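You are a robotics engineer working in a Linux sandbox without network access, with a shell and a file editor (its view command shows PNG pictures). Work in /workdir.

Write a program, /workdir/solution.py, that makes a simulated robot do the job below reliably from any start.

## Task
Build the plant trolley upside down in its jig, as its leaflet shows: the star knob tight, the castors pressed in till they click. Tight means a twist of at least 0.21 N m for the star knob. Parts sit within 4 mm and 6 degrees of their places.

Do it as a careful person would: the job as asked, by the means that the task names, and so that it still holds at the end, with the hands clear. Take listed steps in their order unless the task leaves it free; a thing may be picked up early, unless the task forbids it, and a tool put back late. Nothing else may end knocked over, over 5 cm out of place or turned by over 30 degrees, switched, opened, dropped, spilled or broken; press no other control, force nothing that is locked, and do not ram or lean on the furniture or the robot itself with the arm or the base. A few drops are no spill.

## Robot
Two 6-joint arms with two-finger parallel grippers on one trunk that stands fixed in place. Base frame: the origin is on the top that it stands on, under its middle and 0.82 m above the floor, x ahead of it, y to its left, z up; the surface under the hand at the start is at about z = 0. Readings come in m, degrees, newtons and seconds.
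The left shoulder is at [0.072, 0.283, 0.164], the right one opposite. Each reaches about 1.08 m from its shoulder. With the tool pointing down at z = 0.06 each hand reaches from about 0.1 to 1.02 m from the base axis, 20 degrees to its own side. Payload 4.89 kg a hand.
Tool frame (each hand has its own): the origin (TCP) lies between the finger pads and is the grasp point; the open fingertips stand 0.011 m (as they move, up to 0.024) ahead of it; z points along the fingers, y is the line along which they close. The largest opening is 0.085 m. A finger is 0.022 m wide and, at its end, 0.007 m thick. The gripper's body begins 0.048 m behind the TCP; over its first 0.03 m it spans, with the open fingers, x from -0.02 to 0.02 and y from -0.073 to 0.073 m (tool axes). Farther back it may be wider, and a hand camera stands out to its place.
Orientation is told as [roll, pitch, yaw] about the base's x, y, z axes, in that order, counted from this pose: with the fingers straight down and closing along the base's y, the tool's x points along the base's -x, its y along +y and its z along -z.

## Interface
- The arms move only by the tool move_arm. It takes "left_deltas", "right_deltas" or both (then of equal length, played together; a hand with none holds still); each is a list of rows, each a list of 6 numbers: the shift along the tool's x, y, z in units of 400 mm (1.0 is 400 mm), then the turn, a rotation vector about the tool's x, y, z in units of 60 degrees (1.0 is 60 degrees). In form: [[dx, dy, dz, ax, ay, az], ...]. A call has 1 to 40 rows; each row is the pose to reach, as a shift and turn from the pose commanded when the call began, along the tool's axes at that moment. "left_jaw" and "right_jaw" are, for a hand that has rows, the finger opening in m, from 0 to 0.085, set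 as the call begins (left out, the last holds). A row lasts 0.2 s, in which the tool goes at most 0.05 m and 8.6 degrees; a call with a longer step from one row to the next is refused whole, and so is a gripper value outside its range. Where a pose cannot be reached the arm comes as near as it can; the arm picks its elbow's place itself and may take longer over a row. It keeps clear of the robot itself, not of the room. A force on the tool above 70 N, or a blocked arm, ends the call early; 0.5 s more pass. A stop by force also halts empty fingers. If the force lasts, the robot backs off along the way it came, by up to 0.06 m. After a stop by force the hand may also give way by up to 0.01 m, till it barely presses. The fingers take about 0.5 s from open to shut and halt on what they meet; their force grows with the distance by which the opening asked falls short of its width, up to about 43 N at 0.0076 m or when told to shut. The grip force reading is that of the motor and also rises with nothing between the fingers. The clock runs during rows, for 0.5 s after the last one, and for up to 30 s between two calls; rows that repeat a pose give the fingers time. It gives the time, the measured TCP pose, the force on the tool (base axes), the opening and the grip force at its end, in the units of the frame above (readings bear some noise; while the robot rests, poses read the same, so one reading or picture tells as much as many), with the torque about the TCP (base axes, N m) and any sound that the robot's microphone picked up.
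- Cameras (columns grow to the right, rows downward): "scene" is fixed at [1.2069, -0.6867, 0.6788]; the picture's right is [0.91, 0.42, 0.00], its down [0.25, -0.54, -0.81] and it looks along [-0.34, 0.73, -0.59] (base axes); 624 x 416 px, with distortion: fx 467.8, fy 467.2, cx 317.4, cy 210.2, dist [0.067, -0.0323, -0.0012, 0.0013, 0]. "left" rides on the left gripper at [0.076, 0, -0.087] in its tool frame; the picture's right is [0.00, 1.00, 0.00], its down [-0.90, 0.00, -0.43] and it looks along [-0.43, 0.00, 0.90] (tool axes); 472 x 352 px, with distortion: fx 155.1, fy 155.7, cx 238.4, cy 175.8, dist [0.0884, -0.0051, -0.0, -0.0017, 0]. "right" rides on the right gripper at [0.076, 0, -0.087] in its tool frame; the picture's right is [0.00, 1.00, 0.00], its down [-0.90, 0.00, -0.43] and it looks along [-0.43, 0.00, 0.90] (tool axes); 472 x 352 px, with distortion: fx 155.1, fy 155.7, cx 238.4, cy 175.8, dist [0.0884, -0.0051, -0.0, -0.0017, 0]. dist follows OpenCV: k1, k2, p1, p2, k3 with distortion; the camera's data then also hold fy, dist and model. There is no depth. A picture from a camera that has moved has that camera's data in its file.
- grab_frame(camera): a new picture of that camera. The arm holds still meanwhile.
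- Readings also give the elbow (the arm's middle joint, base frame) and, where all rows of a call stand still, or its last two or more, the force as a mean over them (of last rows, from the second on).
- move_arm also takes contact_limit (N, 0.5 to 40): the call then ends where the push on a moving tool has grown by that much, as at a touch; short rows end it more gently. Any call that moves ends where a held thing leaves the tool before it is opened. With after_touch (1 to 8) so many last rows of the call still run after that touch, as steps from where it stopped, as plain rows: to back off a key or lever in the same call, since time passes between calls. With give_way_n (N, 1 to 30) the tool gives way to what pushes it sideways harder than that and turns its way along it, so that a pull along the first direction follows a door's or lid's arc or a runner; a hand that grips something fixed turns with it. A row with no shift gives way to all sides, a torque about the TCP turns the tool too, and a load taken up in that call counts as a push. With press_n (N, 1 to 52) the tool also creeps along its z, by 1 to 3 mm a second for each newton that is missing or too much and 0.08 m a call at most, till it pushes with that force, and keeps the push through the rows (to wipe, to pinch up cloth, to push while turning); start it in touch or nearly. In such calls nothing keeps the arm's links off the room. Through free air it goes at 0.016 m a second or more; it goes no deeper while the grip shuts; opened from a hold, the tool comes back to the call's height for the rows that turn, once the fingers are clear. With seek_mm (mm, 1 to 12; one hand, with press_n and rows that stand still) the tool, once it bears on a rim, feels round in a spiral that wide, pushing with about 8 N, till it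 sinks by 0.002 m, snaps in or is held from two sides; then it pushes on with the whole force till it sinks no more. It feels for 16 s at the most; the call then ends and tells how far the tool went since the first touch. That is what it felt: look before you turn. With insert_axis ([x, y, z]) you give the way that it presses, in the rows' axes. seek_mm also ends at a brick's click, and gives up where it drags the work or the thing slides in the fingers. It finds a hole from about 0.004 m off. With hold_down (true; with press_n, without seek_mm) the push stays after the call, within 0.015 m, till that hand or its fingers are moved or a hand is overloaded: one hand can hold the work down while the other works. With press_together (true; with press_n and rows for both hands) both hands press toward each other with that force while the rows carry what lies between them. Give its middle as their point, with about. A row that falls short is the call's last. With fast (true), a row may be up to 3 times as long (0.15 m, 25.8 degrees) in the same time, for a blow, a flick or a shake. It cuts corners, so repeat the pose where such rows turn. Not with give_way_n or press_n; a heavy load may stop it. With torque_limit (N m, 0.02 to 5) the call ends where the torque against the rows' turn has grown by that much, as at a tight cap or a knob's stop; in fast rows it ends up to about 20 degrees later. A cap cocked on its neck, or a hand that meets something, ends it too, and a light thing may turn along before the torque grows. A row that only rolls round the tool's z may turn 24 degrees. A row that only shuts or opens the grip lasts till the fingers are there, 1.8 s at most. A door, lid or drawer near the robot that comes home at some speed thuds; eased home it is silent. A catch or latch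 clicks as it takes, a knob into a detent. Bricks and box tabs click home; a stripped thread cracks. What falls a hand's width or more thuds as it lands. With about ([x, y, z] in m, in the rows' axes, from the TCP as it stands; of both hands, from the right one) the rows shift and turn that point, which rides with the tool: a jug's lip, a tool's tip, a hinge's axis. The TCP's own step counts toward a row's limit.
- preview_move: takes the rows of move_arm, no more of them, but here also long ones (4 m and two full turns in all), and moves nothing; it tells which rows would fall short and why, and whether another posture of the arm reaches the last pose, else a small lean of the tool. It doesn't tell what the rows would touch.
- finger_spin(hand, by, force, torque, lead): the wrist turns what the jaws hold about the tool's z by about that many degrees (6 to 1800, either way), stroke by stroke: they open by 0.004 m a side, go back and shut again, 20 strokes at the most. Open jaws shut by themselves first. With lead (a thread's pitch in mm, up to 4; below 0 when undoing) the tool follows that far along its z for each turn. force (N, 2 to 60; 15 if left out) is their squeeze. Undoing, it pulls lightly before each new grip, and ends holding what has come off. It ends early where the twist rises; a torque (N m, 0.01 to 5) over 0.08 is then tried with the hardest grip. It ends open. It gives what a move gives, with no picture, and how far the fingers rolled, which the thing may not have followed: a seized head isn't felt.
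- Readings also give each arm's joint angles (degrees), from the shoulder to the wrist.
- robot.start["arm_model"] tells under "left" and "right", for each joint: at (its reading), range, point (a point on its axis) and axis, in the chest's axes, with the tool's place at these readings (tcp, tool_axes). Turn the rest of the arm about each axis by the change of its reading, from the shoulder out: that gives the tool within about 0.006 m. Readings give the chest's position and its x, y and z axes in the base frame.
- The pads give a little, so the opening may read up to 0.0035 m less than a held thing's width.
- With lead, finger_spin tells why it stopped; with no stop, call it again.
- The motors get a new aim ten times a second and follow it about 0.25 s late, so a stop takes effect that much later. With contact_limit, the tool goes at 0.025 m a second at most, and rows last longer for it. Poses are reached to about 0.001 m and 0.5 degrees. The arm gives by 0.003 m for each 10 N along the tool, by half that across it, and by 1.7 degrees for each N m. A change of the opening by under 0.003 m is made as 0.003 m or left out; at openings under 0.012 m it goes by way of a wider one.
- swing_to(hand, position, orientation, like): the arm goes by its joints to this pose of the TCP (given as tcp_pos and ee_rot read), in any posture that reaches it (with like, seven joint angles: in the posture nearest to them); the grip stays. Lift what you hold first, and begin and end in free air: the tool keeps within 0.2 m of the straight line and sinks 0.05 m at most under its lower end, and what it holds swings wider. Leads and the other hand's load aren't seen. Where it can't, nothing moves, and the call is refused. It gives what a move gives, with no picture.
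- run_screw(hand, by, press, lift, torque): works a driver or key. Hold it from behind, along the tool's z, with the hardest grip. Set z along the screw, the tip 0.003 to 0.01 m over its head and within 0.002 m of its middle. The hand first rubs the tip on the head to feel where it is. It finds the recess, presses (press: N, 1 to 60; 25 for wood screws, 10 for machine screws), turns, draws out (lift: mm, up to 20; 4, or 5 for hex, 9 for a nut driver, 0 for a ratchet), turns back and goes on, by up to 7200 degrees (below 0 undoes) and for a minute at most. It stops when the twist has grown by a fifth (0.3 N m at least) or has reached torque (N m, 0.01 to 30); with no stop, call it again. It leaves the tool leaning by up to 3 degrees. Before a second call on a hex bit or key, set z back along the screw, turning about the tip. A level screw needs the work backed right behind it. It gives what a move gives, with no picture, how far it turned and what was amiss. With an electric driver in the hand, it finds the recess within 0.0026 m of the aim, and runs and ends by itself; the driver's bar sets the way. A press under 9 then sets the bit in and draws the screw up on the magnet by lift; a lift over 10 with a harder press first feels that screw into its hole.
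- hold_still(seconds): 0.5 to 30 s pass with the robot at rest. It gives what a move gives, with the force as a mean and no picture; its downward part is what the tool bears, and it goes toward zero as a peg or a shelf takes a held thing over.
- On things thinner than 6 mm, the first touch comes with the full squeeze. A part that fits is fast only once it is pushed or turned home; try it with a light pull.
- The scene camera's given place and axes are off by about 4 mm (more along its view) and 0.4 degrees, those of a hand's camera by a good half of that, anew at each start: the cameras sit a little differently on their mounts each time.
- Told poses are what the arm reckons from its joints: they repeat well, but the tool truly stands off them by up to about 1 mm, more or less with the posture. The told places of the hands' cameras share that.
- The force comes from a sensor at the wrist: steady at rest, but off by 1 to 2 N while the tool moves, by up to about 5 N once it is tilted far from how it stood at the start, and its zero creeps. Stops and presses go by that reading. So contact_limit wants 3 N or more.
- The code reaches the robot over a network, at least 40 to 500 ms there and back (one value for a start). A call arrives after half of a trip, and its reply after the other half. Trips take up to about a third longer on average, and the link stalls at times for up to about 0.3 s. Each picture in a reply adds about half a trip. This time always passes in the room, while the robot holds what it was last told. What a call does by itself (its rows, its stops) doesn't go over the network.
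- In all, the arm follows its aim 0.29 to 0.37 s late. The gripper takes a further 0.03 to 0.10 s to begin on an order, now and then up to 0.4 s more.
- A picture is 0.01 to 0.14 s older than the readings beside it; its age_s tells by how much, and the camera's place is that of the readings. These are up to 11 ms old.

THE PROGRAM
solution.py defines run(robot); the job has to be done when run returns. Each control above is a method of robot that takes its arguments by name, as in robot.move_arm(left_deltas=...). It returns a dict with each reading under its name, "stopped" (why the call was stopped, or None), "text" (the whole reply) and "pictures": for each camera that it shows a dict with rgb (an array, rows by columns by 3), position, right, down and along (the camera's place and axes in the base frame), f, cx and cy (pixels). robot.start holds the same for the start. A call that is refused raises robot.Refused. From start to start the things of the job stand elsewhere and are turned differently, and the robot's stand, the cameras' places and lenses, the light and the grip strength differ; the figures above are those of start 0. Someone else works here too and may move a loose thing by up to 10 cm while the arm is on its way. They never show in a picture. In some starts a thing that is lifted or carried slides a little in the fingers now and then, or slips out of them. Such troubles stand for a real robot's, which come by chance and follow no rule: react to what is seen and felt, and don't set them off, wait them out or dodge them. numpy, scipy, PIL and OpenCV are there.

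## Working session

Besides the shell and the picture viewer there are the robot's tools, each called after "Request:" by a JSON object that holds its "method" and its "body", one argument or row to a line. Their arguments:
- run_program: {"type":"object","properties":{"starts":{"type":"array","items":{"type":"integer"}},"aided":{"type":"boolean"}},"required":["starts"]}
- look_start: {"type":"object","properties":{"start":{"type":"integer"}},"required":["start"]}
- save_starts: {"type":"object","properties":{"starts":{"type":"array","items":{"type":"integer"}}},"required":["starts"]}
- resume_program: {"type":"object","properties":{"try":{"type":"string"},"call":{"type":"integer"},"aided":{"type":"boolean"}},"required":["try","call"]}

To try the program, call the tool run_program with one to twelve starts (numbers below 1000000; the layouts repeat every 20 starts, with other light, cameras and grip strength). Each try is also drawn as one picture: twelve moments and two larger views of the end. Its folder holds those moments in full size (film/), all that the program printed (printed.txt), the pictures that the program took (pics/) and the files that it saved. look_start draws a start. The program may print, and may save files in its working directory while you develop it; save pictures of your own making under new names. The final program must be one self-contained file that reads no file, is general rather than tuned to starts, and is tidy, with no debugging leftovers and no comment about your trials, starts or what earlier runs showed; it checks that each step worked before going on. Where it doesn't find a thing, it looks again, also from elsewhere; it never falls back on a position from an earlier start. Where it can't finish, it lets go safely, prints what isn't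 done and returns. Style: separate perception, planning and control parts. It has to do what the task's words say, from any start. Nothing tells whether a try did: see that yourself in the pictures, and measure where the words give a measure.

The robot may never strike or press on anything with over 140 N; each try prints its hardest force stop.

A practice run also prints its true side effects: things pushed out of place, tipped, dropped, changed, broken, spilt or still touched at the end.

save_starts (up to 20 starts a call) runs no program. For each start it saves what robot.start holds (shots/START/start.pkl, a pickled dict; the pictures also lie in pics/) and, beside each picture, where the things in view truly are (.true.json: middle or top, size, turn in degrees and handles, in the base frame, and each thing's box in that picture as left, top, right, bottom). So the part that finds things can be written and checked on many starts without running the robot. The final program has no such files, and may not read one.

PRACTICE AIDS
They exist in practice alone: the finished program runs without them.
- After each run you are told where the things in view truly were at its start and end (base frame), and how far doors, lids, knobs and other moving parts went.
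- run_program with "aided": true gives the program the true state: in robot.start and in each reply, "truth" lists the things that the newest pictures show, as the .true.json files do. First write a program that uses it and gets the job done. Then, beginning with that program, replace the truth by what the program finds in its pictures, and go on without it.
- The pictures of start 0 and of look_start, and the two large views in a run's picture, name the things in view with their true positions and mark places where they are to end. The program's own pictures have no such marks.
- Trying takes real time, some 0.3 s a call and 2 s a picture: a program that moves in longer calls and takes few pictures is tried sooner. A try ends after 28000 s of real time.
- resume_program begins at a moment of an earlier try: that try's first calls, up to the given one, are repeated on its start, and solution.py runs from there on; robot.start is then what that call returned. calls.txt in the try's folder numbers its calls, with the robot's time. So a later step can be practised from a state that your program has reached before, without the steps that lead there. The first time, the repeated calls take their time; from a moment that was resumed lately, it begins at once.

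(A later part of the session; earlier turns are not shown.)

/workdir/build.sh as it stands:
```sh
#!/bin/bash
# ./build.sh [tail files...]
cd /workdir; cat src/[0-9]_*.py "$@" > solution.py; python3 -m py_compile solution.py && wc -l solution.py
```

```bash
cd /workdir && cat src/2_planning.py
```

```text
# ======================================================================================
# Planning
# ======================================================================================

SIDES = ('left', 'right')
LEANS = (0, 4, 8, 12, 16, 20, 23, 25, 27, 30, 33)
ROW_SHIFT, ROW_TURN = 0.04, 8.0
FINGER_PLAY = 0.014             # how much wider than a part the fingers open
LINK_HEIGHT = 0.06              # that the arm keeps over the table
MOVE_COST = 4.0                 # of setting a part down on its way, in units of strain
EASY_COST = 25.0                # under which a plan is taken without seeking a longer one


class ArmModel:
    """The links of one arm, for telling whether it reaches a pose and where they lie then."""

    def __init__(self, start, side):
        model = start['arm_model'][side]
        chest = np.array(start['chest axes'])
        points = np.array(model['point']) @ chest + start['chest position']
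        axes = np.array(model['axis']) @ chest
        self.base = points[0]
        self.upper, self.fore = (length(np.cross(points[b] - points[a], axes[1])) for a, b in ((1, 3), (3, 4)))
        self.offset = (points[5] - points[0]) @ axes[1]
        self.wrist = abs((points[6] - points[5]) @ axes[5])
        self.tool = abs((np.array(model['tcp']) - model['point'][5]) @ model['axis'][6])
        widest = np.radians(model['range'][3][1])
        self.span = np.sqrt(self.upper ** 2 + self.fore ** 2 - 2 * self.upper * self.fore * np.cos(widest))
        self.most_roll = model['range'][6][1]

    def solve(self, poses):
        """For each pose: reach to spare, bearing, wrist roll, and spheres (x, y, z, radius) around the links."""
        along = poses[:, :3, 2]
        hub = place(poses) - self.tool * along
        out = hub - self.base
        bearing = np.arctan2(out[:, 1], out[:, 0]) - np.arcsin(np.clip(self.offset / length(out[:, :2], axis=1), -1, 1))
        ahead = np.c_[np.cos(bearing), np.sin(bearing), np.zeros(len(poses))]
        across = np.cross(UP, ahead)
        neck = unit(np.cross(along, across))
        knuckle = hub - self.wrist * neck
        wrist = knuckle - self.offset * across
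        stretch = length(wrist - self.base, axis=1)
        rise = np.arcsin((wrist - self.base)[:, 2] / stretch) + np.arccos(np.clip(
            (self.upper ** 2 + stretch ** 2 - self.fore ** 2) / (2 * self.upper * stretch), -1, 1))
        elbow = self.base + self.upper * (np.cos(rise)[:, None] * ahead + np.sin(rise)[:, None] * UP)
        front = -poses[:, :3, 0]
        roll = np.degrees(np.arctan2((np.cross(front, neck) * along).sum(axis=1), (front * neck).sum(axis=1)))
        inward, housing = np.sign(self.offset) * across, elbow + 0.235 * (wrist - elbow)
        links = [(elbow + 0.02 * inward, elbow + 0.14 * inward, 0.058, 4),
                 (elbow + 0.007 * inward, housing + 0.007 * inward, 0.052, 5),
                 (housing + 0.007 * inward, wrist + 0.007 * inward, 0.0455, 14),
                 (wrist, knuckle, 0.041, 6), (knuckle, hub, 0.041, 4), (hub, hub + 0.084 * along, 0.04, 4)]
        spheres = [np.c_[a + (b - a) * share, np.full(len(poses), radius)]
                   for a, b, radius, count in links for share in np.linspace(0, 1, count)]
        return self.span - stretch, np.degrees(bearing), roll, np.stack(spheres, axis=1)


def gripper_spheres(opening):
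    """Spheres (x, y, z, radius) round the gripper, its fingertips as far out as when they close on something."""
    tip, gap = fingertip_reach(opening - FINGER_PLAY), opening / 2
    finger = [(x, gap + y, tip, 0.0) for x in (-PAD_WIDTH / 2, PAD_WIDTH / 2) for y in (0.0, 0.007)]
    finger += [(x, gap + 0.008, tip - 0.018, 0.008) for x in (-0.004, 0.004)]
    finger += [(0.0, gap + 0.0035, tip - 0.0035, 0.0035)]
    finger += [(0.0, gap + 0.015, tip - 0.038, 0.015), (0.0, 0.053, -0.063, 0.02)]
    body = [(0, 0, -0.085, 0.04), (0, 0, -0.125, 0.04), (*place(CAMERA_IN_TOOL), 0.025)]
    return np.vstack([finger, np.array(finger) * (1, -1, 1, 1), body])


def load_spheres(load):
    kind = load.part.kind
    points = cuboid(kind.low, kind.high, ((kind.high - kind.low) / 0.02).astype(int) + 2)
    return np.c_[carried(load.hold, points), np.zeros(len(points))]


def leaning(yaw, lean=0.0, towards=0.0):
    """A tool pose at the origin, the fingers leaning out of the vertical towards a heading."""
    return frame(yaw=towards, pitch=-lean) @ frame(yaw=yaw - towards) @ FINGERS_DOWN


def look_pose(work):
    """The pose from which the hand's camera shows the spot where the fingers are to work."""
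    look = work @ frame(x=-0.04, z=-0.07)
    look[..., 2, 3] = np.maximum(look[..., 2, 3], work[..., 2, 3] + 0.045)
    return look


def way_out(tool, part, width):
    """The shift that takes open fingers clear of a part: upwards, but along the faces of the pads."""
    way = unit(UP - tool[2, 1] * tool[:3, 1])
    lowest = (carried(tool, gripper_spheres(width + FINGER_PLAY)[:4, :3]) @ way).min()
    return way * ((part.cloud @ way).max() - lowest + 0.01)


@dataclass
class Grip:
    """A tool pose in a part's axes. With a plain one, from above and across its y, the part can be fitted."""
    pose: np.ndarray
    width: float
    cost: float
    plain: bool


@functools.cache
def plain_grips(kind):
    grips, deepest = [], max(depth for _, depth in kind.grasps)
    for (spot, depth), lean, way, yaw in itertools.product(kind.grasps, LEANS, (1, -1), (0, 180)):
        if lean or way > 0:
            slope = np.radians(lean)
            aside = max(PAD_WIDTH / 2 - kind.bite / max(np.tan(slope), 1e-6), 0.0) * np.cos(slope)
            tip = frame(spot + way * aside, kind.middle[1], PAD_WIDTH / 2 * np.sin(slope) - depth)
            grips.append(Grip(tip @ leaning(yaw, way * lean) @ frame(z=-fingertip_reach(kind.width)), kind.width,
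                              600 * (deepest - depth), plain=kind is not KNOB or not lean))
    return grips


@functools.cache
def pinch_grips(kind):
    """Grips from all round each of a kind's pinches, where no wider bit of the part comes between the pads."""
    grips, points = [], surface_points(kind.pieces)[0]
    holds = ((0.0, 0.011, 1.0), (0.0, 0.006, 1.5), (0.0, 0.003, 3.0), (0.006, 0.004, 3.0), (-0.006, 0.004, 3.0))
    for (pinch, width), pitch, yaw, (aside, past, cost) in itertools.product(kind.pinches, ROUND, (0, 180), holds):
        tip = pinch @ frame(pitch=pitch) @ frame(x=aside, z=past, yaw=yaw)
        x, y, z = carried(inverse(tip), points).T
        covered = (np.abs(x) < PAD_WIDTH / 2 + 0.0015) & (z < 0.0015)
        if np.abs(y[covered]).max() < width / 2 + 0.0008 and z[covered].min() > -0.06:
            grips.append(Grip(tip @ frame(z=-fingertip_reach(width)), width, cost, plain=False))
    return grips


@dataclass
class Transfer:
    """One hand's way to take a part, turned about its z, and to put it somewhere."""
    cost: float
    side: str
    part: Part
    turn: float
    grip: Grip
    target: Seat

    @property
    def pick(self):
        return self.part.pose @ frame(yaw=self.turn) @ self.grip.pose


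class Planner:
    def __init__(self, start, world):
        self.arms = {side: ArmModel(start, side) for side in SIDES}
        self.world = world

    def margins(self, side, poses, opening, without=None, load=None):
        """For each pose, what is to spare: reach, wrist roll, room for the links and room for the hand."""
        arm = self.arms[side]
        reach, _, roll, links = arm.solve(poses)
        link_gaps = np.minimum(self.world.leaflet.box.distance(links[..., :3]), links[..., 2] - LINK_HEIGHT)
        link_room = (link_gaps - links[..., 3]).min(axis=1)
        spheres = np.vstack([gripper_spheres(opening)] + ([load_spheres(load)] if load else []))
        centres = carried(poses, spheres[:, :3])
        hand_room = (centres[..., 2] - self.world.ground(centres) - spheres[:, 3]).min(axis=1)
        for box in [thing.box for thing in self.world.things(without)]:
            near = (box.distance(place(poses)) < 0.2) & (reach > -0.01)
            hand_room[near] = np.minimum(hand_room[near], (box.distance(centres[near]) - spheres[:, 3]).min(axis=1))
        return reach, arm.most_roll - np.abs(roll), link_room, hand_room

    def strain(self, side, poses, opening, without=None):
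        """How ill each pose suits the arm; infinite where it can't be taken."""
        reach, roll, link_room, hand_room = self.margins(side, poses, opening, without)
        possible = (reach > 0.002) & (roll > 2) & (link_room > 0.002) & (hand_room > 0)
        tight = sum(weight * np.exp(-np.maximum(margin, -0.02) / scale) for margin, weight, scale in (
            (reach, 3, 0.006), (roll, 3, 3.0), (link_room, 20, 0.007), (hand_room, 2, 0.003)))
        lean = np.degrees(np.arccos(np.clip(-poses[:, 2, 2], -1, 1)))
        camera_low, fingers_askew = np.maximum(-poses[:, 2, 0], 0), np.abs(poses[:, 2, 1])
        return np.where(possible, tight + lean / 20 + 4 * (camera_low + fingers_askew), np.inf)

    def work_strain(self, side, part, poses, grips, leeway=0.001, most_slant=0.22):
        """The same for holding a part at each pose by each grip, where the fingers may stop short by some leeway."""
        tools = poses[:, None] @ np.array([grip.pose for grip in grips])
        upward = tools[..., 2, :3]
        fair = (upward[..., 2] < -0.47) & (upward[..., 0] > -0.67) & (np.abs(upward[..., 1]) < most_slant)
        strains = np.full(fair.shape, np.inf)
        widths = np.array([grip.width for grip in grips])
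        for width in np.unique(widths):
            chosen = fair & (widths == width)
            work = tools[chosen]
            strain, over = np.zeros(len(work)), shifted(work, (part.kind.travel + 0.012) * UP)
            for weight, stage in ((1.0, shifted(work, leeway * UP)), (0.3, over), (0.3, look_pose(work))):
                left = np.isfinite(strain)
                if left.any():
                    strain[left] += weight * self.strain(side, stage[left], width + FINGER_PLAY, part)
            strains[chosen] = strain
        return strains

    def put_strain(self, side, part, seat, grips):
        """For each of a seat's turns and each grip, the strain of putting a part there."""
        strains = self.work_strain(side, part, turned(seat.pose, seat.turns), grips, 0.004 if seat.final else 0.001)
        return np.where([grip.plain or not seat.final for grip in grips], strains, np.inf)

    def pick_strain(self, side, part, grips):
        """For each of a part's turns and each grip, the strain of taking it, which is more where that failed before."""
        poses = turned(part.pose, part.kind.turns)
        strains = self.work_strain(side, part, poses, grips, most_slant=0.6) + [grip.cost for grip in grips]
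        tools = poses[:, None] @ np.array([grip.pose for grip in grips])
        for failed in part.failed:
            likeness = np.abs(tools[..., :3, 1] @ failed[:3, 1]) + tools[..., :3, 2] @ failed[:3, 2]
            strains += 8 * np.exp(5 * (likeness - 2))
        return strains

    def free_spots(self, without, room, apart):
        """Points on the board with nothing within some room, the freest first and some way apart."""
        steps = [np.arange(room - half, half - room + 1e-6, 0.025) for half in BOARD.high[:2]]
        spots = carried(self.world.board.pose, list(itertools.product(*steps, [0.0])))
        gaps = np.min([thing.box.distance(spots + 0.01 * UP) for thing in self.world.things(without)], axis=0)
        chosen = []
        for index in np.argsort(-gaps)[:np.count_nonzero(gaps > room)]:
            if all(length(spots[index] - spot) > apart for spot in chosen):
                chosen.append(spots[index])
        return chosen

    def stops(self, part, rests, apart):
        """Where a part may be left on its way: on free spots of the board, a castor also in an empty socket."""
        kind, board, stops = part.kind, self.world.board, []
        for (roll, pitch), spot in itertools.product(rests, self.free_spots(part, 0.05, apart)):
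            lying = Part(kind, frame(roll=roll, pitch=pitch))
            rest = shifted(lying.pose, -np.r_[lying.middle[:2], lying.cloud[:, 2].min()])
            span = 360 if (roll + pitch) % 180 else 360 // len(kind.turns)
            stops += [Seat(kind, board, inverse(board.pose) @ frame(*spot, yaw) @ rest, final=False)
                      for yaw in range(0, span, 30)]
        taken = [place(castor.pose) for castor in self.world.all(CASTOR) if castor is not part]
        for socket in self.world.all(SOCKET) if kind is CASTOR else ():
            if socket.fitted and length(taken - place(socket.pose), axis=1).min() > 0.01:
                stops += [Seat(kind, socket, frame(yaw=yaw), final=False) for yaw in range(0, 360, 30)]
        return stops

    def onward(self, part, seat, stops, grips):
        """For the seat and each stop: the least cost of getting a part that is left there into the seat."""
        costs = np.array([grip.cost for grip in grips])
        strains = np.array([[self.put_strain(side, part, target, grips).min(axis=0) for side in SIDES]
                            for target in [seat] + stops])
        left = np.r_[0.0, np.full(len(stops), np.inf)]
        for _ in range(6):
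            in_hand = (strains + left[:, None, None]).min(axis=0)
            left[1:] = MOVE_COST + (strains[1:] + costs + in_hand).min(axis=(1, 2))
        return left, strains + left[:, None, None]

    def choices(self, part, rests):
        """Ever wider choices of stops and grips: none, upright for changing hands, and lying for turning it over."""
        kind = part.kind
        yield [], plain_grips(kind)
        yield self.stops(part, [rest for rest in rests if not any(rest)], 0.03), plain_grips(kind)
        yield self.stops(part, rests, 0.09), plain_grips(kind) + pinch_grips(kind)

    def transfer(self, parts, seat):
        """The first move of the easiest way to bring one of the parts into a seat, or None."""
        options, rests, lies = [], seat.kind.rests, parts[0].pose
        if tilt(lies) > 45 and all(frame(roll=roll, pitch=pitch)[2, :3] @ lies[2, :3] < 0.97 for roll, pitch in rests):
            rests += (attitude(lies),)
        for stops, grips in self.choices(parts[0], rests):
            targets = [seat] + stops
            left, totals = self.onward(parts[0], seat, stops, grips)
            for part, (number, side) in itertools.product(parts, enumerate(SIDES)):
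                picks = self.pick_strain(side, part, grips)
                index = (picks.min(axis=0) + totals[:, number].min(axis=0)).argmin()
                grip, stop = grips[index], totals[:, number, index].argmin()
                cost, turn, target_turn = self.least_roll(side, part, targets[stop], grip, picks[:, index])
                options.append(Transfer(cost + left[stop], side, part, turn, grip, targets[stop].turned(target_turn)))
            best = min(options, key=lambda option: option.cost)
            if best.cost < EASY_COST:
                break
        return best if np.isfinite(best.cost) else None

    def least_roll(self, side, part, target, grip, picks):
        """The cost and the turns at both ends of a move, taking those that roll the wrist least."""
        first, second = (self.arms[side].solve(turned(pose, turns) @ grip.pose)[2]
                         for pose, turns in ((part.pose, part.kind.turns), (target.pose, target.turns)))
        rolling = np.abs(first[:, None]) / 600 + np.abs(first[:, None] - second) / 300
        costs = picks[:, None] + self.put_strain(side, part, target, [grip]).T + rolling
        pick, put = np.unravel_index(costs.argmin(), costs.shape)
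        return costs.min(), part.kind.turns[pick], target.turns[put]

    def target(self, side, load, seat):
        """Where to put a part as it lies in the fingers now, or None."""
        part, options = load.part, []
        grip = Grip(inverse(load.hold), load.width, 0.0, plain=load.doubts < 2)
        for stops, grips in self.choices(part, part.kind.rests):
            for target, left in zip([seat] + stops, self.onward(part, seat, stops, grips)[0]):
                costs = self.put_strain(side, part, target, [grip])[:, 0] + left
                options.append((costs.min(), target.turned(target.turns[costs.argmin()])))
            cost, target = min(options, key=lambda option: option[0])
            if cost < EASY_COST:
                break
        return target if np.isfinite(cost) and load.doubts < 4 else None

    def drag(self, part):
        """How shut fingers can draw a part into the open: the side, the pose on its top and the shift; or None."""
        cloud, boxes = part.cloud, [thing.box for thing in self.world.near(part.middle, part)]
        top = cloud[cloud[:, 2] > cloud[:, 2].max() - 0.002].mean(axis=0)
        inward = unit((place(self.world.board.pose) - top) * (1, 1, 0))
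        shift = max(circle(0.03, count=16), key=lambda way: 0.1 * way @ inward + sum(
            min([box.distance(cloud + share * way).min() for box in boxes] + [0.03]) for share in (0.2, 0.6, 1.0)))
        options = []
        for side in SIDES:
            poses = self.fan(side, top, ROUND) @ frame(z=-fingertip_reach(0.0))
            strains = sum(self.strain(side, shifted(poses, way), 0.0, part)
                          for way in (0.002 * UP, shift + 0.002 * UP, 0.03 * UP))
            options.append((strains.min(), side, poses[strains.argmin()]))
        strain, side, pose = min(options, key=lambda option: option[0])
        return (side, pose, shift) if np.isfinite(strain) else None

    def fan(self, side, point, yaws):
        """Tool poses at a point, with the fingers leaning more and more away from the shoulder."""
        bearing = np.degrees(np.arctan2(*(point - self.arms[side].base)[1::-1]))
        return np.array([frame(*point) @ leaning(heading(self.world.board.pose) + yaw, lean, bearing)
                         for yaw in yaws for lean in LEANS])

    def viewpoints(self, side, point, yaws, offset):
        """For each yaw that allows one, the easiest pose at some offset from a point; and what they cost together."""
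        poses, cost = [], 0.0
        for yaw in yaws:
            fan = np.concatenate([self.fan(side, point, [yaw]) @ frame(*offset) @ frame(z=-back) for back in (0, 0.03)])
            strains = self.strain(side, fan, FULL_OPENING) + np.repeat((0, 2), len(LEANS))
            cost += min(strains.min(), 30)
            poses += [fan[strains.argmin()]] if np.isfinite(strains.min()) else []
        return poses, cost

    def park(self, side):
        """A pose over the board's end, out of the other hand's way."""
        corner = (BOARD.low[0] + 0.06, np.sign(self.arms[side].base[1]) * (BOARD.high[1] - 0.04), 0.19)
        return frame(*carried(self.world.board.pose, [corner])[0]) @ FINGERS_DOWN

    def between(self, side, start, goal):
        """Poses along the straight way to a goal, turning the way round that the wrist allows."""
        ends = np.array([start, goal])
        _, bearing, roll, _ = self.arms[side].solve(ends)
        axis = np.cross(-UP, ends[:, :3, 2])
        leans = unit(axis) * np.arcsin(np.clip(length(axis, axis=1, keepdims=True), 0, 1))
        upright = Rotation.from_rotvec(-leans).as_matrix() @ ends[:, :3, :3] @ FINGERS_DOWN[:3, :3]
        yaws = bearing + roll + wrapped(np.array([heading(turn) for turn in upright]) - bearing - roll)
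        turn = abs(yaws[1] - yaws[0]) + np.degrees(length(leans[1] - leans[0]))
        count = int(np.ceil(max(length(place(goal) - place(start)) / ROW_SHIFT, turn / ROW_TURN, 1e-6)))
        shares = np.arange(1, count + 1)[:, None] / count
        poses = np.array([frame(yaw=yaw) @ FINGERS_DOWN for yaw in yaws[0] + (yaws[1] - yaws[0]) * shares[:, 0]])
        tips = Rotation.from_rotvec(leans[0] + (leans[1] - leans[0]) * shares).as_matrix()
        poses[:, :3, :3] = tips @ poses[:, :3, :3]
        return shifted(poses, place(start) + (place(goal) - place(start)) * shares)

    def route(self, side, start, goal, opening, load=None):
        """Poses that lead to a goal, passing as low as leaves room all round."""
        without = load.part if load else None
        at_ends = [margin.min() for margin in self.margins(side, np.array([start, goal]), opening, without, load)]
        wanted = np.minimum((0.004, 1.0, 0.03, 0.02), np.array(at_ends) - 0.001)
        best, choice = np.inf, None
        for height, along_tool in itertools.product(np.arange(min(start[2, 3], goal[2, 3]), 0.45, 0.02), (True, False)):
            corners = [start]
            for end in (start, goal):
                way = end[:3, 2] / end[2, 2] if along_tool else UP
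                corners += [shifted(end, (height - end[2, 3]) * way)] if end[2, 3] < height - 0.005 else []
            legs = [self.between(side, a, b) for a, b in zip(corners, corners[1:] + [goal])]
            poses = np.concatenate([np.concatenate([leg, leg[-1:]]) for leg in legs])[:-1]
            steps = np.diff(np.vstack([place(start), place(poses)]), axis=0)
            fine = np.concatenate([poses, shifted(poses, -steps / 2)])
            least = np.array([margin.min() for margin in self.margins(side, fine, opening, without, load)])
            lack = np.maximum(wanted - least, 0) @ (3.0, 0.001, 1.0, 2.0)
            if lack < best - 0.001:
                best, choice = lack, poses
            if best < 0.001:
                break
        return choice
```

```bash
cd /workdir && cat dev/tail.py; echo ------; cat dev/tail_drop.py; ./build.sh dev/tail.py
```

```text
# ---------------- DEV ONLY ----------------
import pickle, time, traceback, sys
np.set_printoptions(precision=1, suppress=True, linewidth=200)
LOG = []
class G: robot = None; station = None; world = None
NAMES = {'studded beam': 'studded beam', 'cross beam': 'cross beam', 'washer': 'wide washer', 'star knob': 'star knob', 'end guard': 'end guard', 'socket': 'castor socket', 'castor': 'twin castor'}
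class Rec:
    def __init__(s, r): s.r = r; s.start = r.start; s.n = 0; s.truth = []; s.t = 0; s.last = None; s.calls = open('trace.txt', 'w'); s.log = open('log.txt', 'w'); s.Refused = r.Refused
    def __getattr__(s, name):
        def call(**kw):
            o = getattr(s.r, name)(**kw); s.n += 1
            if name == 'grab_frame':
                s.truth = o.get('truth', []); print(s.n, name, kw, file=s.calls); return o
            s.t = o['time']; s.last = o
            side = kw.get('hand') or ('left' if 'left_deltas' in kw else 'right')
            extra = [l[:170] for l in o['text'].split('\n') if l and not l.startswith(('left_', 'right_', 'chest', 'time', 'left joints', 'right joints', 'truth')) and 'as much as was asked' not in l]
            k = {a: (len(b) if 'deltas' in a else round(b, 4) if isinstance(b, float) else b) for a, b in kw.items() if a != 'insert_axis'}
            print(s.n, '%.1f' % s.t, name, k, o[side + '_tcp_pos'], o[side + '_ee_rot'], 'F', o[side + '_ft_force'], 'T', o[side + '_torque'], 'w', o[side + '_width'], 'j7', o[side + '_joint angles'][6], extra or '', file=s.calls, flush=True)
            odd = [e for e in extra if not any(w in e for w in ('force on the tool changed', 'sank and bears', 'strokes', 'camera', 'picture', 'stops so far', 'hardest press'))]
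            if odd: say('   !', name, odd, loud=any(not any(w in e for w in ('since the first touch', 'fingers rolled', 'heard: snap', 'rose to the torque')) for e in odd))
            return o
        return call
def say(*a, loud=False):
    for f in [G.robot.log] + [sys.stdout] * bool(loud): print('[%d %.0f]' % (G.robot.n, G.robot.t), *a, flush=True, file=f)
def mm(v): return np.round(np.asarray(v) * 1000, 1)
def nearest_truth(kind, pose):
    ts = [t for t in G.robot.truth if t['name'] == NAMES.get(kind.name)]
    return min(ts, key=lambda t: length(np.array(t['centre']) - Part(kind, pose).middle), default=None)
def truth_gap(kind, pose):
    t = nearest_truth(kind, pose)
    if t is None: return None
    d = np.array(t['centre']) - Part(kind, pose).middle - (0, 0, 0.006 * (kind is STUDDED_BEAM))
    return d, 0 if kind.turns is ROUND or kind is KNOB else (t['yaw'] - heading(pose) + 180 / len(kind.turns)) % (360 / len(kind.turns)) - 180 / len(kind.turns), t['tilt'] - tilt(pose)
def vs_truth(kind, pose):
    g = truth_gap(kind, pose)
    return '' if g is None else 'true-est %s dyaw %.0f dtilt %.0f' % (mm(g[0]), g[1], g[2])
def off(kind, pose):
    g = truth_gap(kind, pose); return g is not None and (length(g[0]) > 0.0045 or abs(g[1]) > 4 or abs(g[2]) > 4)
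def wrap(cls, name):
    def deco(f):
        old = getattr(cls, name); setattr(cls, name, lambda self, *a, **k: f(old, self, *a, **k))
    return deco
def wrapf(name):
    def deco(f):
        old = globals()[name]; globals()[name] = lambda *a, **k: f(old, *a, **k)
    return deco
def dump_part(p): return (p.kind.name, p.pose.copy(), p.fitted)
def pstr(pose): return '%s yaw %.0f tilt %.0f' % (mm(place(pose)), heading(pose), tilt(pose))
@wrap(Station, '__init__')
def _(old, self, *a): old(self, *a); G.station = self; G.world = self.world
@wrap(Hand, 'picture')
def _(old, self):
    pic = old(self); w = G.world; fr = sys._getframe(3)
    while fr.f_code.co_name in ('views_of', '<listcomp>', '<genexpr>', '<lambda>', '_'): fr = fr.f_back
    loc = fr.f_locals; part = loc.get('part'); seat = loc.get('seat')
    d = dict(pic); d['rgb'] = cv2.imencode('.png', np.asarray(pic['rgb']))[1]
    LOG.append(dict(n=G.robot.n, side=self.side, pic=d, tool=self.pose.copy(), opening=self.opening, tag={'take': 'grip' if self.load else 'pick', 'carry': 'put'}.get(fr.f_code.co_name, fr.f_code.co_name), mount=G.station.mounts[self.side].copy(),
                    load=(w.parts.index(self.load.part), self.load.hold.copy(), self.load.width) if self.load else None, truth=G.robot.truth, parts=[dump_part(p) for p in w.parts], lost=[p.lost for p in w.parts],
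                    fixtures=[(f.pose.copy(), f.kind.low, f.kind.high) for f in w.fixtures], spot=loc.get('spot'),
                    part=w.parts.index(part) if part in w.parts else None, seat=(w.parts.index(seat.base), seat.offset) if seat and seat.base in w.parts else None, board=w.board.pose.copy(), leaflet=w.leaflet.pose.copy()))
    return pic
@wrap(Scout, 'take_stock')
def _(old, self, views):
    r = old(self, views)
    say('stock', r, [(p.kind.name, np.round(place(p.pose)[:2], 3).tolist(), round(heading(p.pose))) for p in self.world.parts], loud=not r); return r
@wrap(Scout, 'survey')
def _(old, self):
    r = old(self); say('board', mm(place(self.world.board.pose)), 'leaflet', mm(place(self.world.leaflet.pose)), round(heading(self.world.leaflet.pose), 1)); return r
@wrapf('calibrate')
def _(old, views, marks):
    r = old(views, marks); say('mount', mm(r[0][:3]), np.round(np.degrees(r[0][3:]), 2).tolist(), r[1], '%.2f' % r[2], 'marks', len(marks)); return r
LAST = [0]; FITS = []
@wrapf('fit')
def _(old, *a, **k):
    r = old(*a, **k); LAST[0] = r[1]; FITS.append(r[1]); return r
@wrapf('sight')
def _(old, view, part, *a, **k):
    before = part.pose.copy(); ok = old(view, part, *a, **k)
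    say('sight', part.kind.name, ok, '%.2f' % LAST[0], 'moved', mm(place(part.pose) - place(before)), '%.1f' % wrapped(heading(part.pose) - heading(before)), vs_truth(part.kind, part.pose), loud=not ok or off(part.kind, part.pose))
    return ok
@wrapf('find_held')
def _(old, view, tool, load):
    FITS.clear(); h = old(view, tool, load); F = FITS[0 if load.match else 3:]; r = h, tilt(inverse(load.hold) @ h) > 4 or length(place(h) - place(load.hold)) > 0.007; k = load.part.kind; best = [max(F)]
    say('held', k.name, 'SLID' * bool(r[1]), 'nom %.2f best %.2f' % (F[0], best[0]), 'shift', mm(place(r[0]) - place(load.hold)), 'turn', np.degrees(twist_between(load.hold, r[0])[3:]), vs_truth(k, tool @ r[0]), loud=r[1] or best[0] < 0.5 or off(k, tool @ r[0])); return h
@wrapf('find_gripped')
def _(old, view, tool, load):
    r = old(view, tool, load); say('gripped', '%.2f' % r[1], 'shift', mm(place(r[0]) - place(load.hold)), vs_truth(load.part.kind, tool @ r[0])); return r
@wrapf('find_tumbled')
def _(old, views, kind, point, world):
    r = old(views, kind, point, world)
    say('tumbled', kind.name, 'at', mm(point), '->', pstr(r[0]), 'match %.2f' % r[1], vs_truth(kind, r[0]), loud=True); return r
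@wrap(Hand, 'lower')
def _(old, self, height, *a):
    try: return old(self, height, *a)
    finally: say('lowered', mm(self.height - height))
@wrap(Planner, 'transfer')
def _(old, self, parts, seat):
    t0 = time.time(); tr = old(self, parts, seat)
    if tr is None: say('== no transfer', seat.kind.name, loud=True)
    else: say('== plan', tr.part.kind.name, tr.side, pstr(tr.part.pose), 'cost %.1f' % tr.cost, 'plain' if tr.grip.plain else 'pinch %.0f' % (1000 * tr.grip.width), 'lean %.0f' % (180 - tilt(tr.pick)), '->', 'seat' if tr.target.final else 'stop', pstr(tr.target.pose), '%.0fs' % (time.time() - t0), loud=tr.part.astray and tr.cost > 12)
    return tr
@wrap(Planner, 'target')
def _(old, self, side, load, seat):
    r = old(self, side, load, seat); say('== target', load.doubts, r and ('seat' if r.final else 'stop', pstr(r.pose)), loud=True); return r
@wrap(Fitter, 'take')
def _(old, self, tr):
    h = old(self, tr); say('gripped w', h.opening); return h
@wrap(Fitter, 'drag')
def _(old, self, part):
    say('drag', part.kind.name, pstr(part.pose), loud=True); return old(self, part)
@wrap(Fitter, 'stamp')
def _(old, self, hand, part):
    r = old(self, hand, part); say('stamp', r, loud=True); return r
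@wrap(Scout, 'study')
def _(old, self, part, spot):
    say('study', part.kind.name, mm(spot), loud=True); return old(self, part, spot)
@wrap(Scout, 'search')
def _(old, self, part):
    try: return old(self, part)
    finally: say('searched', part.kind.name, not part.lost, pstr(part.pose), vs_truth(part.kind, part.pose), [(t['centre'], t['yaw'], t['tilt']) for t in [nearest_truth(part.kind, part.pose)] if t], loud=True)
@wrap(Setback, '__init__')
def _(old, self, *a): old(self, *a); say('setback:', *a)
@wrap(Hand, 'press')
def _(old, self, *a):
    z = self.height; r = old(self, *a); say('press', r, 'F', self.force, 'sank', mm(z - self.height), loud=not r); return r
_run = run
def run(robot):
    G.robot = Rec(robot); t0 = time.time()
    try: _run(G.robot)
    except Exception: traceback.print_exc(file=sys.stdout)
    finally:
        pickle.dump(LOG, open('log.pkl', 'wb')); say('real %.0f s, cpu %.0f s' % (time.time() - t0, time.process_time()), loud=True)
------

RNG = np.random.default_rng(); DROPS = dict(n=0, seat=0)
PDROP = {'cross beam': 0.5, 'washer': 0.6, 'star knob': 0.6, 'end guard': 0.12, 'socket': 0.3, 'castor': 0.25}
@wrap(Fitter, 'install')
def _(old, self, seat):
    DROPS['seat'] = 0; return old(self, seat)
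@wrap(Fitter, 'carry')
def _(old, self, hand, seat):
    hand.dropping = DROPS['seat'] < 1 and RNG.random() < PDROP[seat.kind.name]
    return old(self, hand, seat)
@wrap(Hand, 'travel')
def _(old, self, poses, jaw=None):
    if self.load and getattr(self, 'dropping', False):
        self.dropping = False; k = int(RNG.integers(0, len(poses) + 1)); DROPS['seat'] += 1
        if k: old(self, poses[:k], jaw)
        say('INJECT drop', self.load.part.kind.name, pstr(self.pose @ self.load.hold), loud=True)
        self.robot.move_arm(**{self.side + '_deltas': [[0] * 6] * 2, self.side + '_jaw': self.load.width + 0.008})
        self.command([self.aim] * 3, 0.0)
    return old(self, poses, jaw)
2133 solution.py
```

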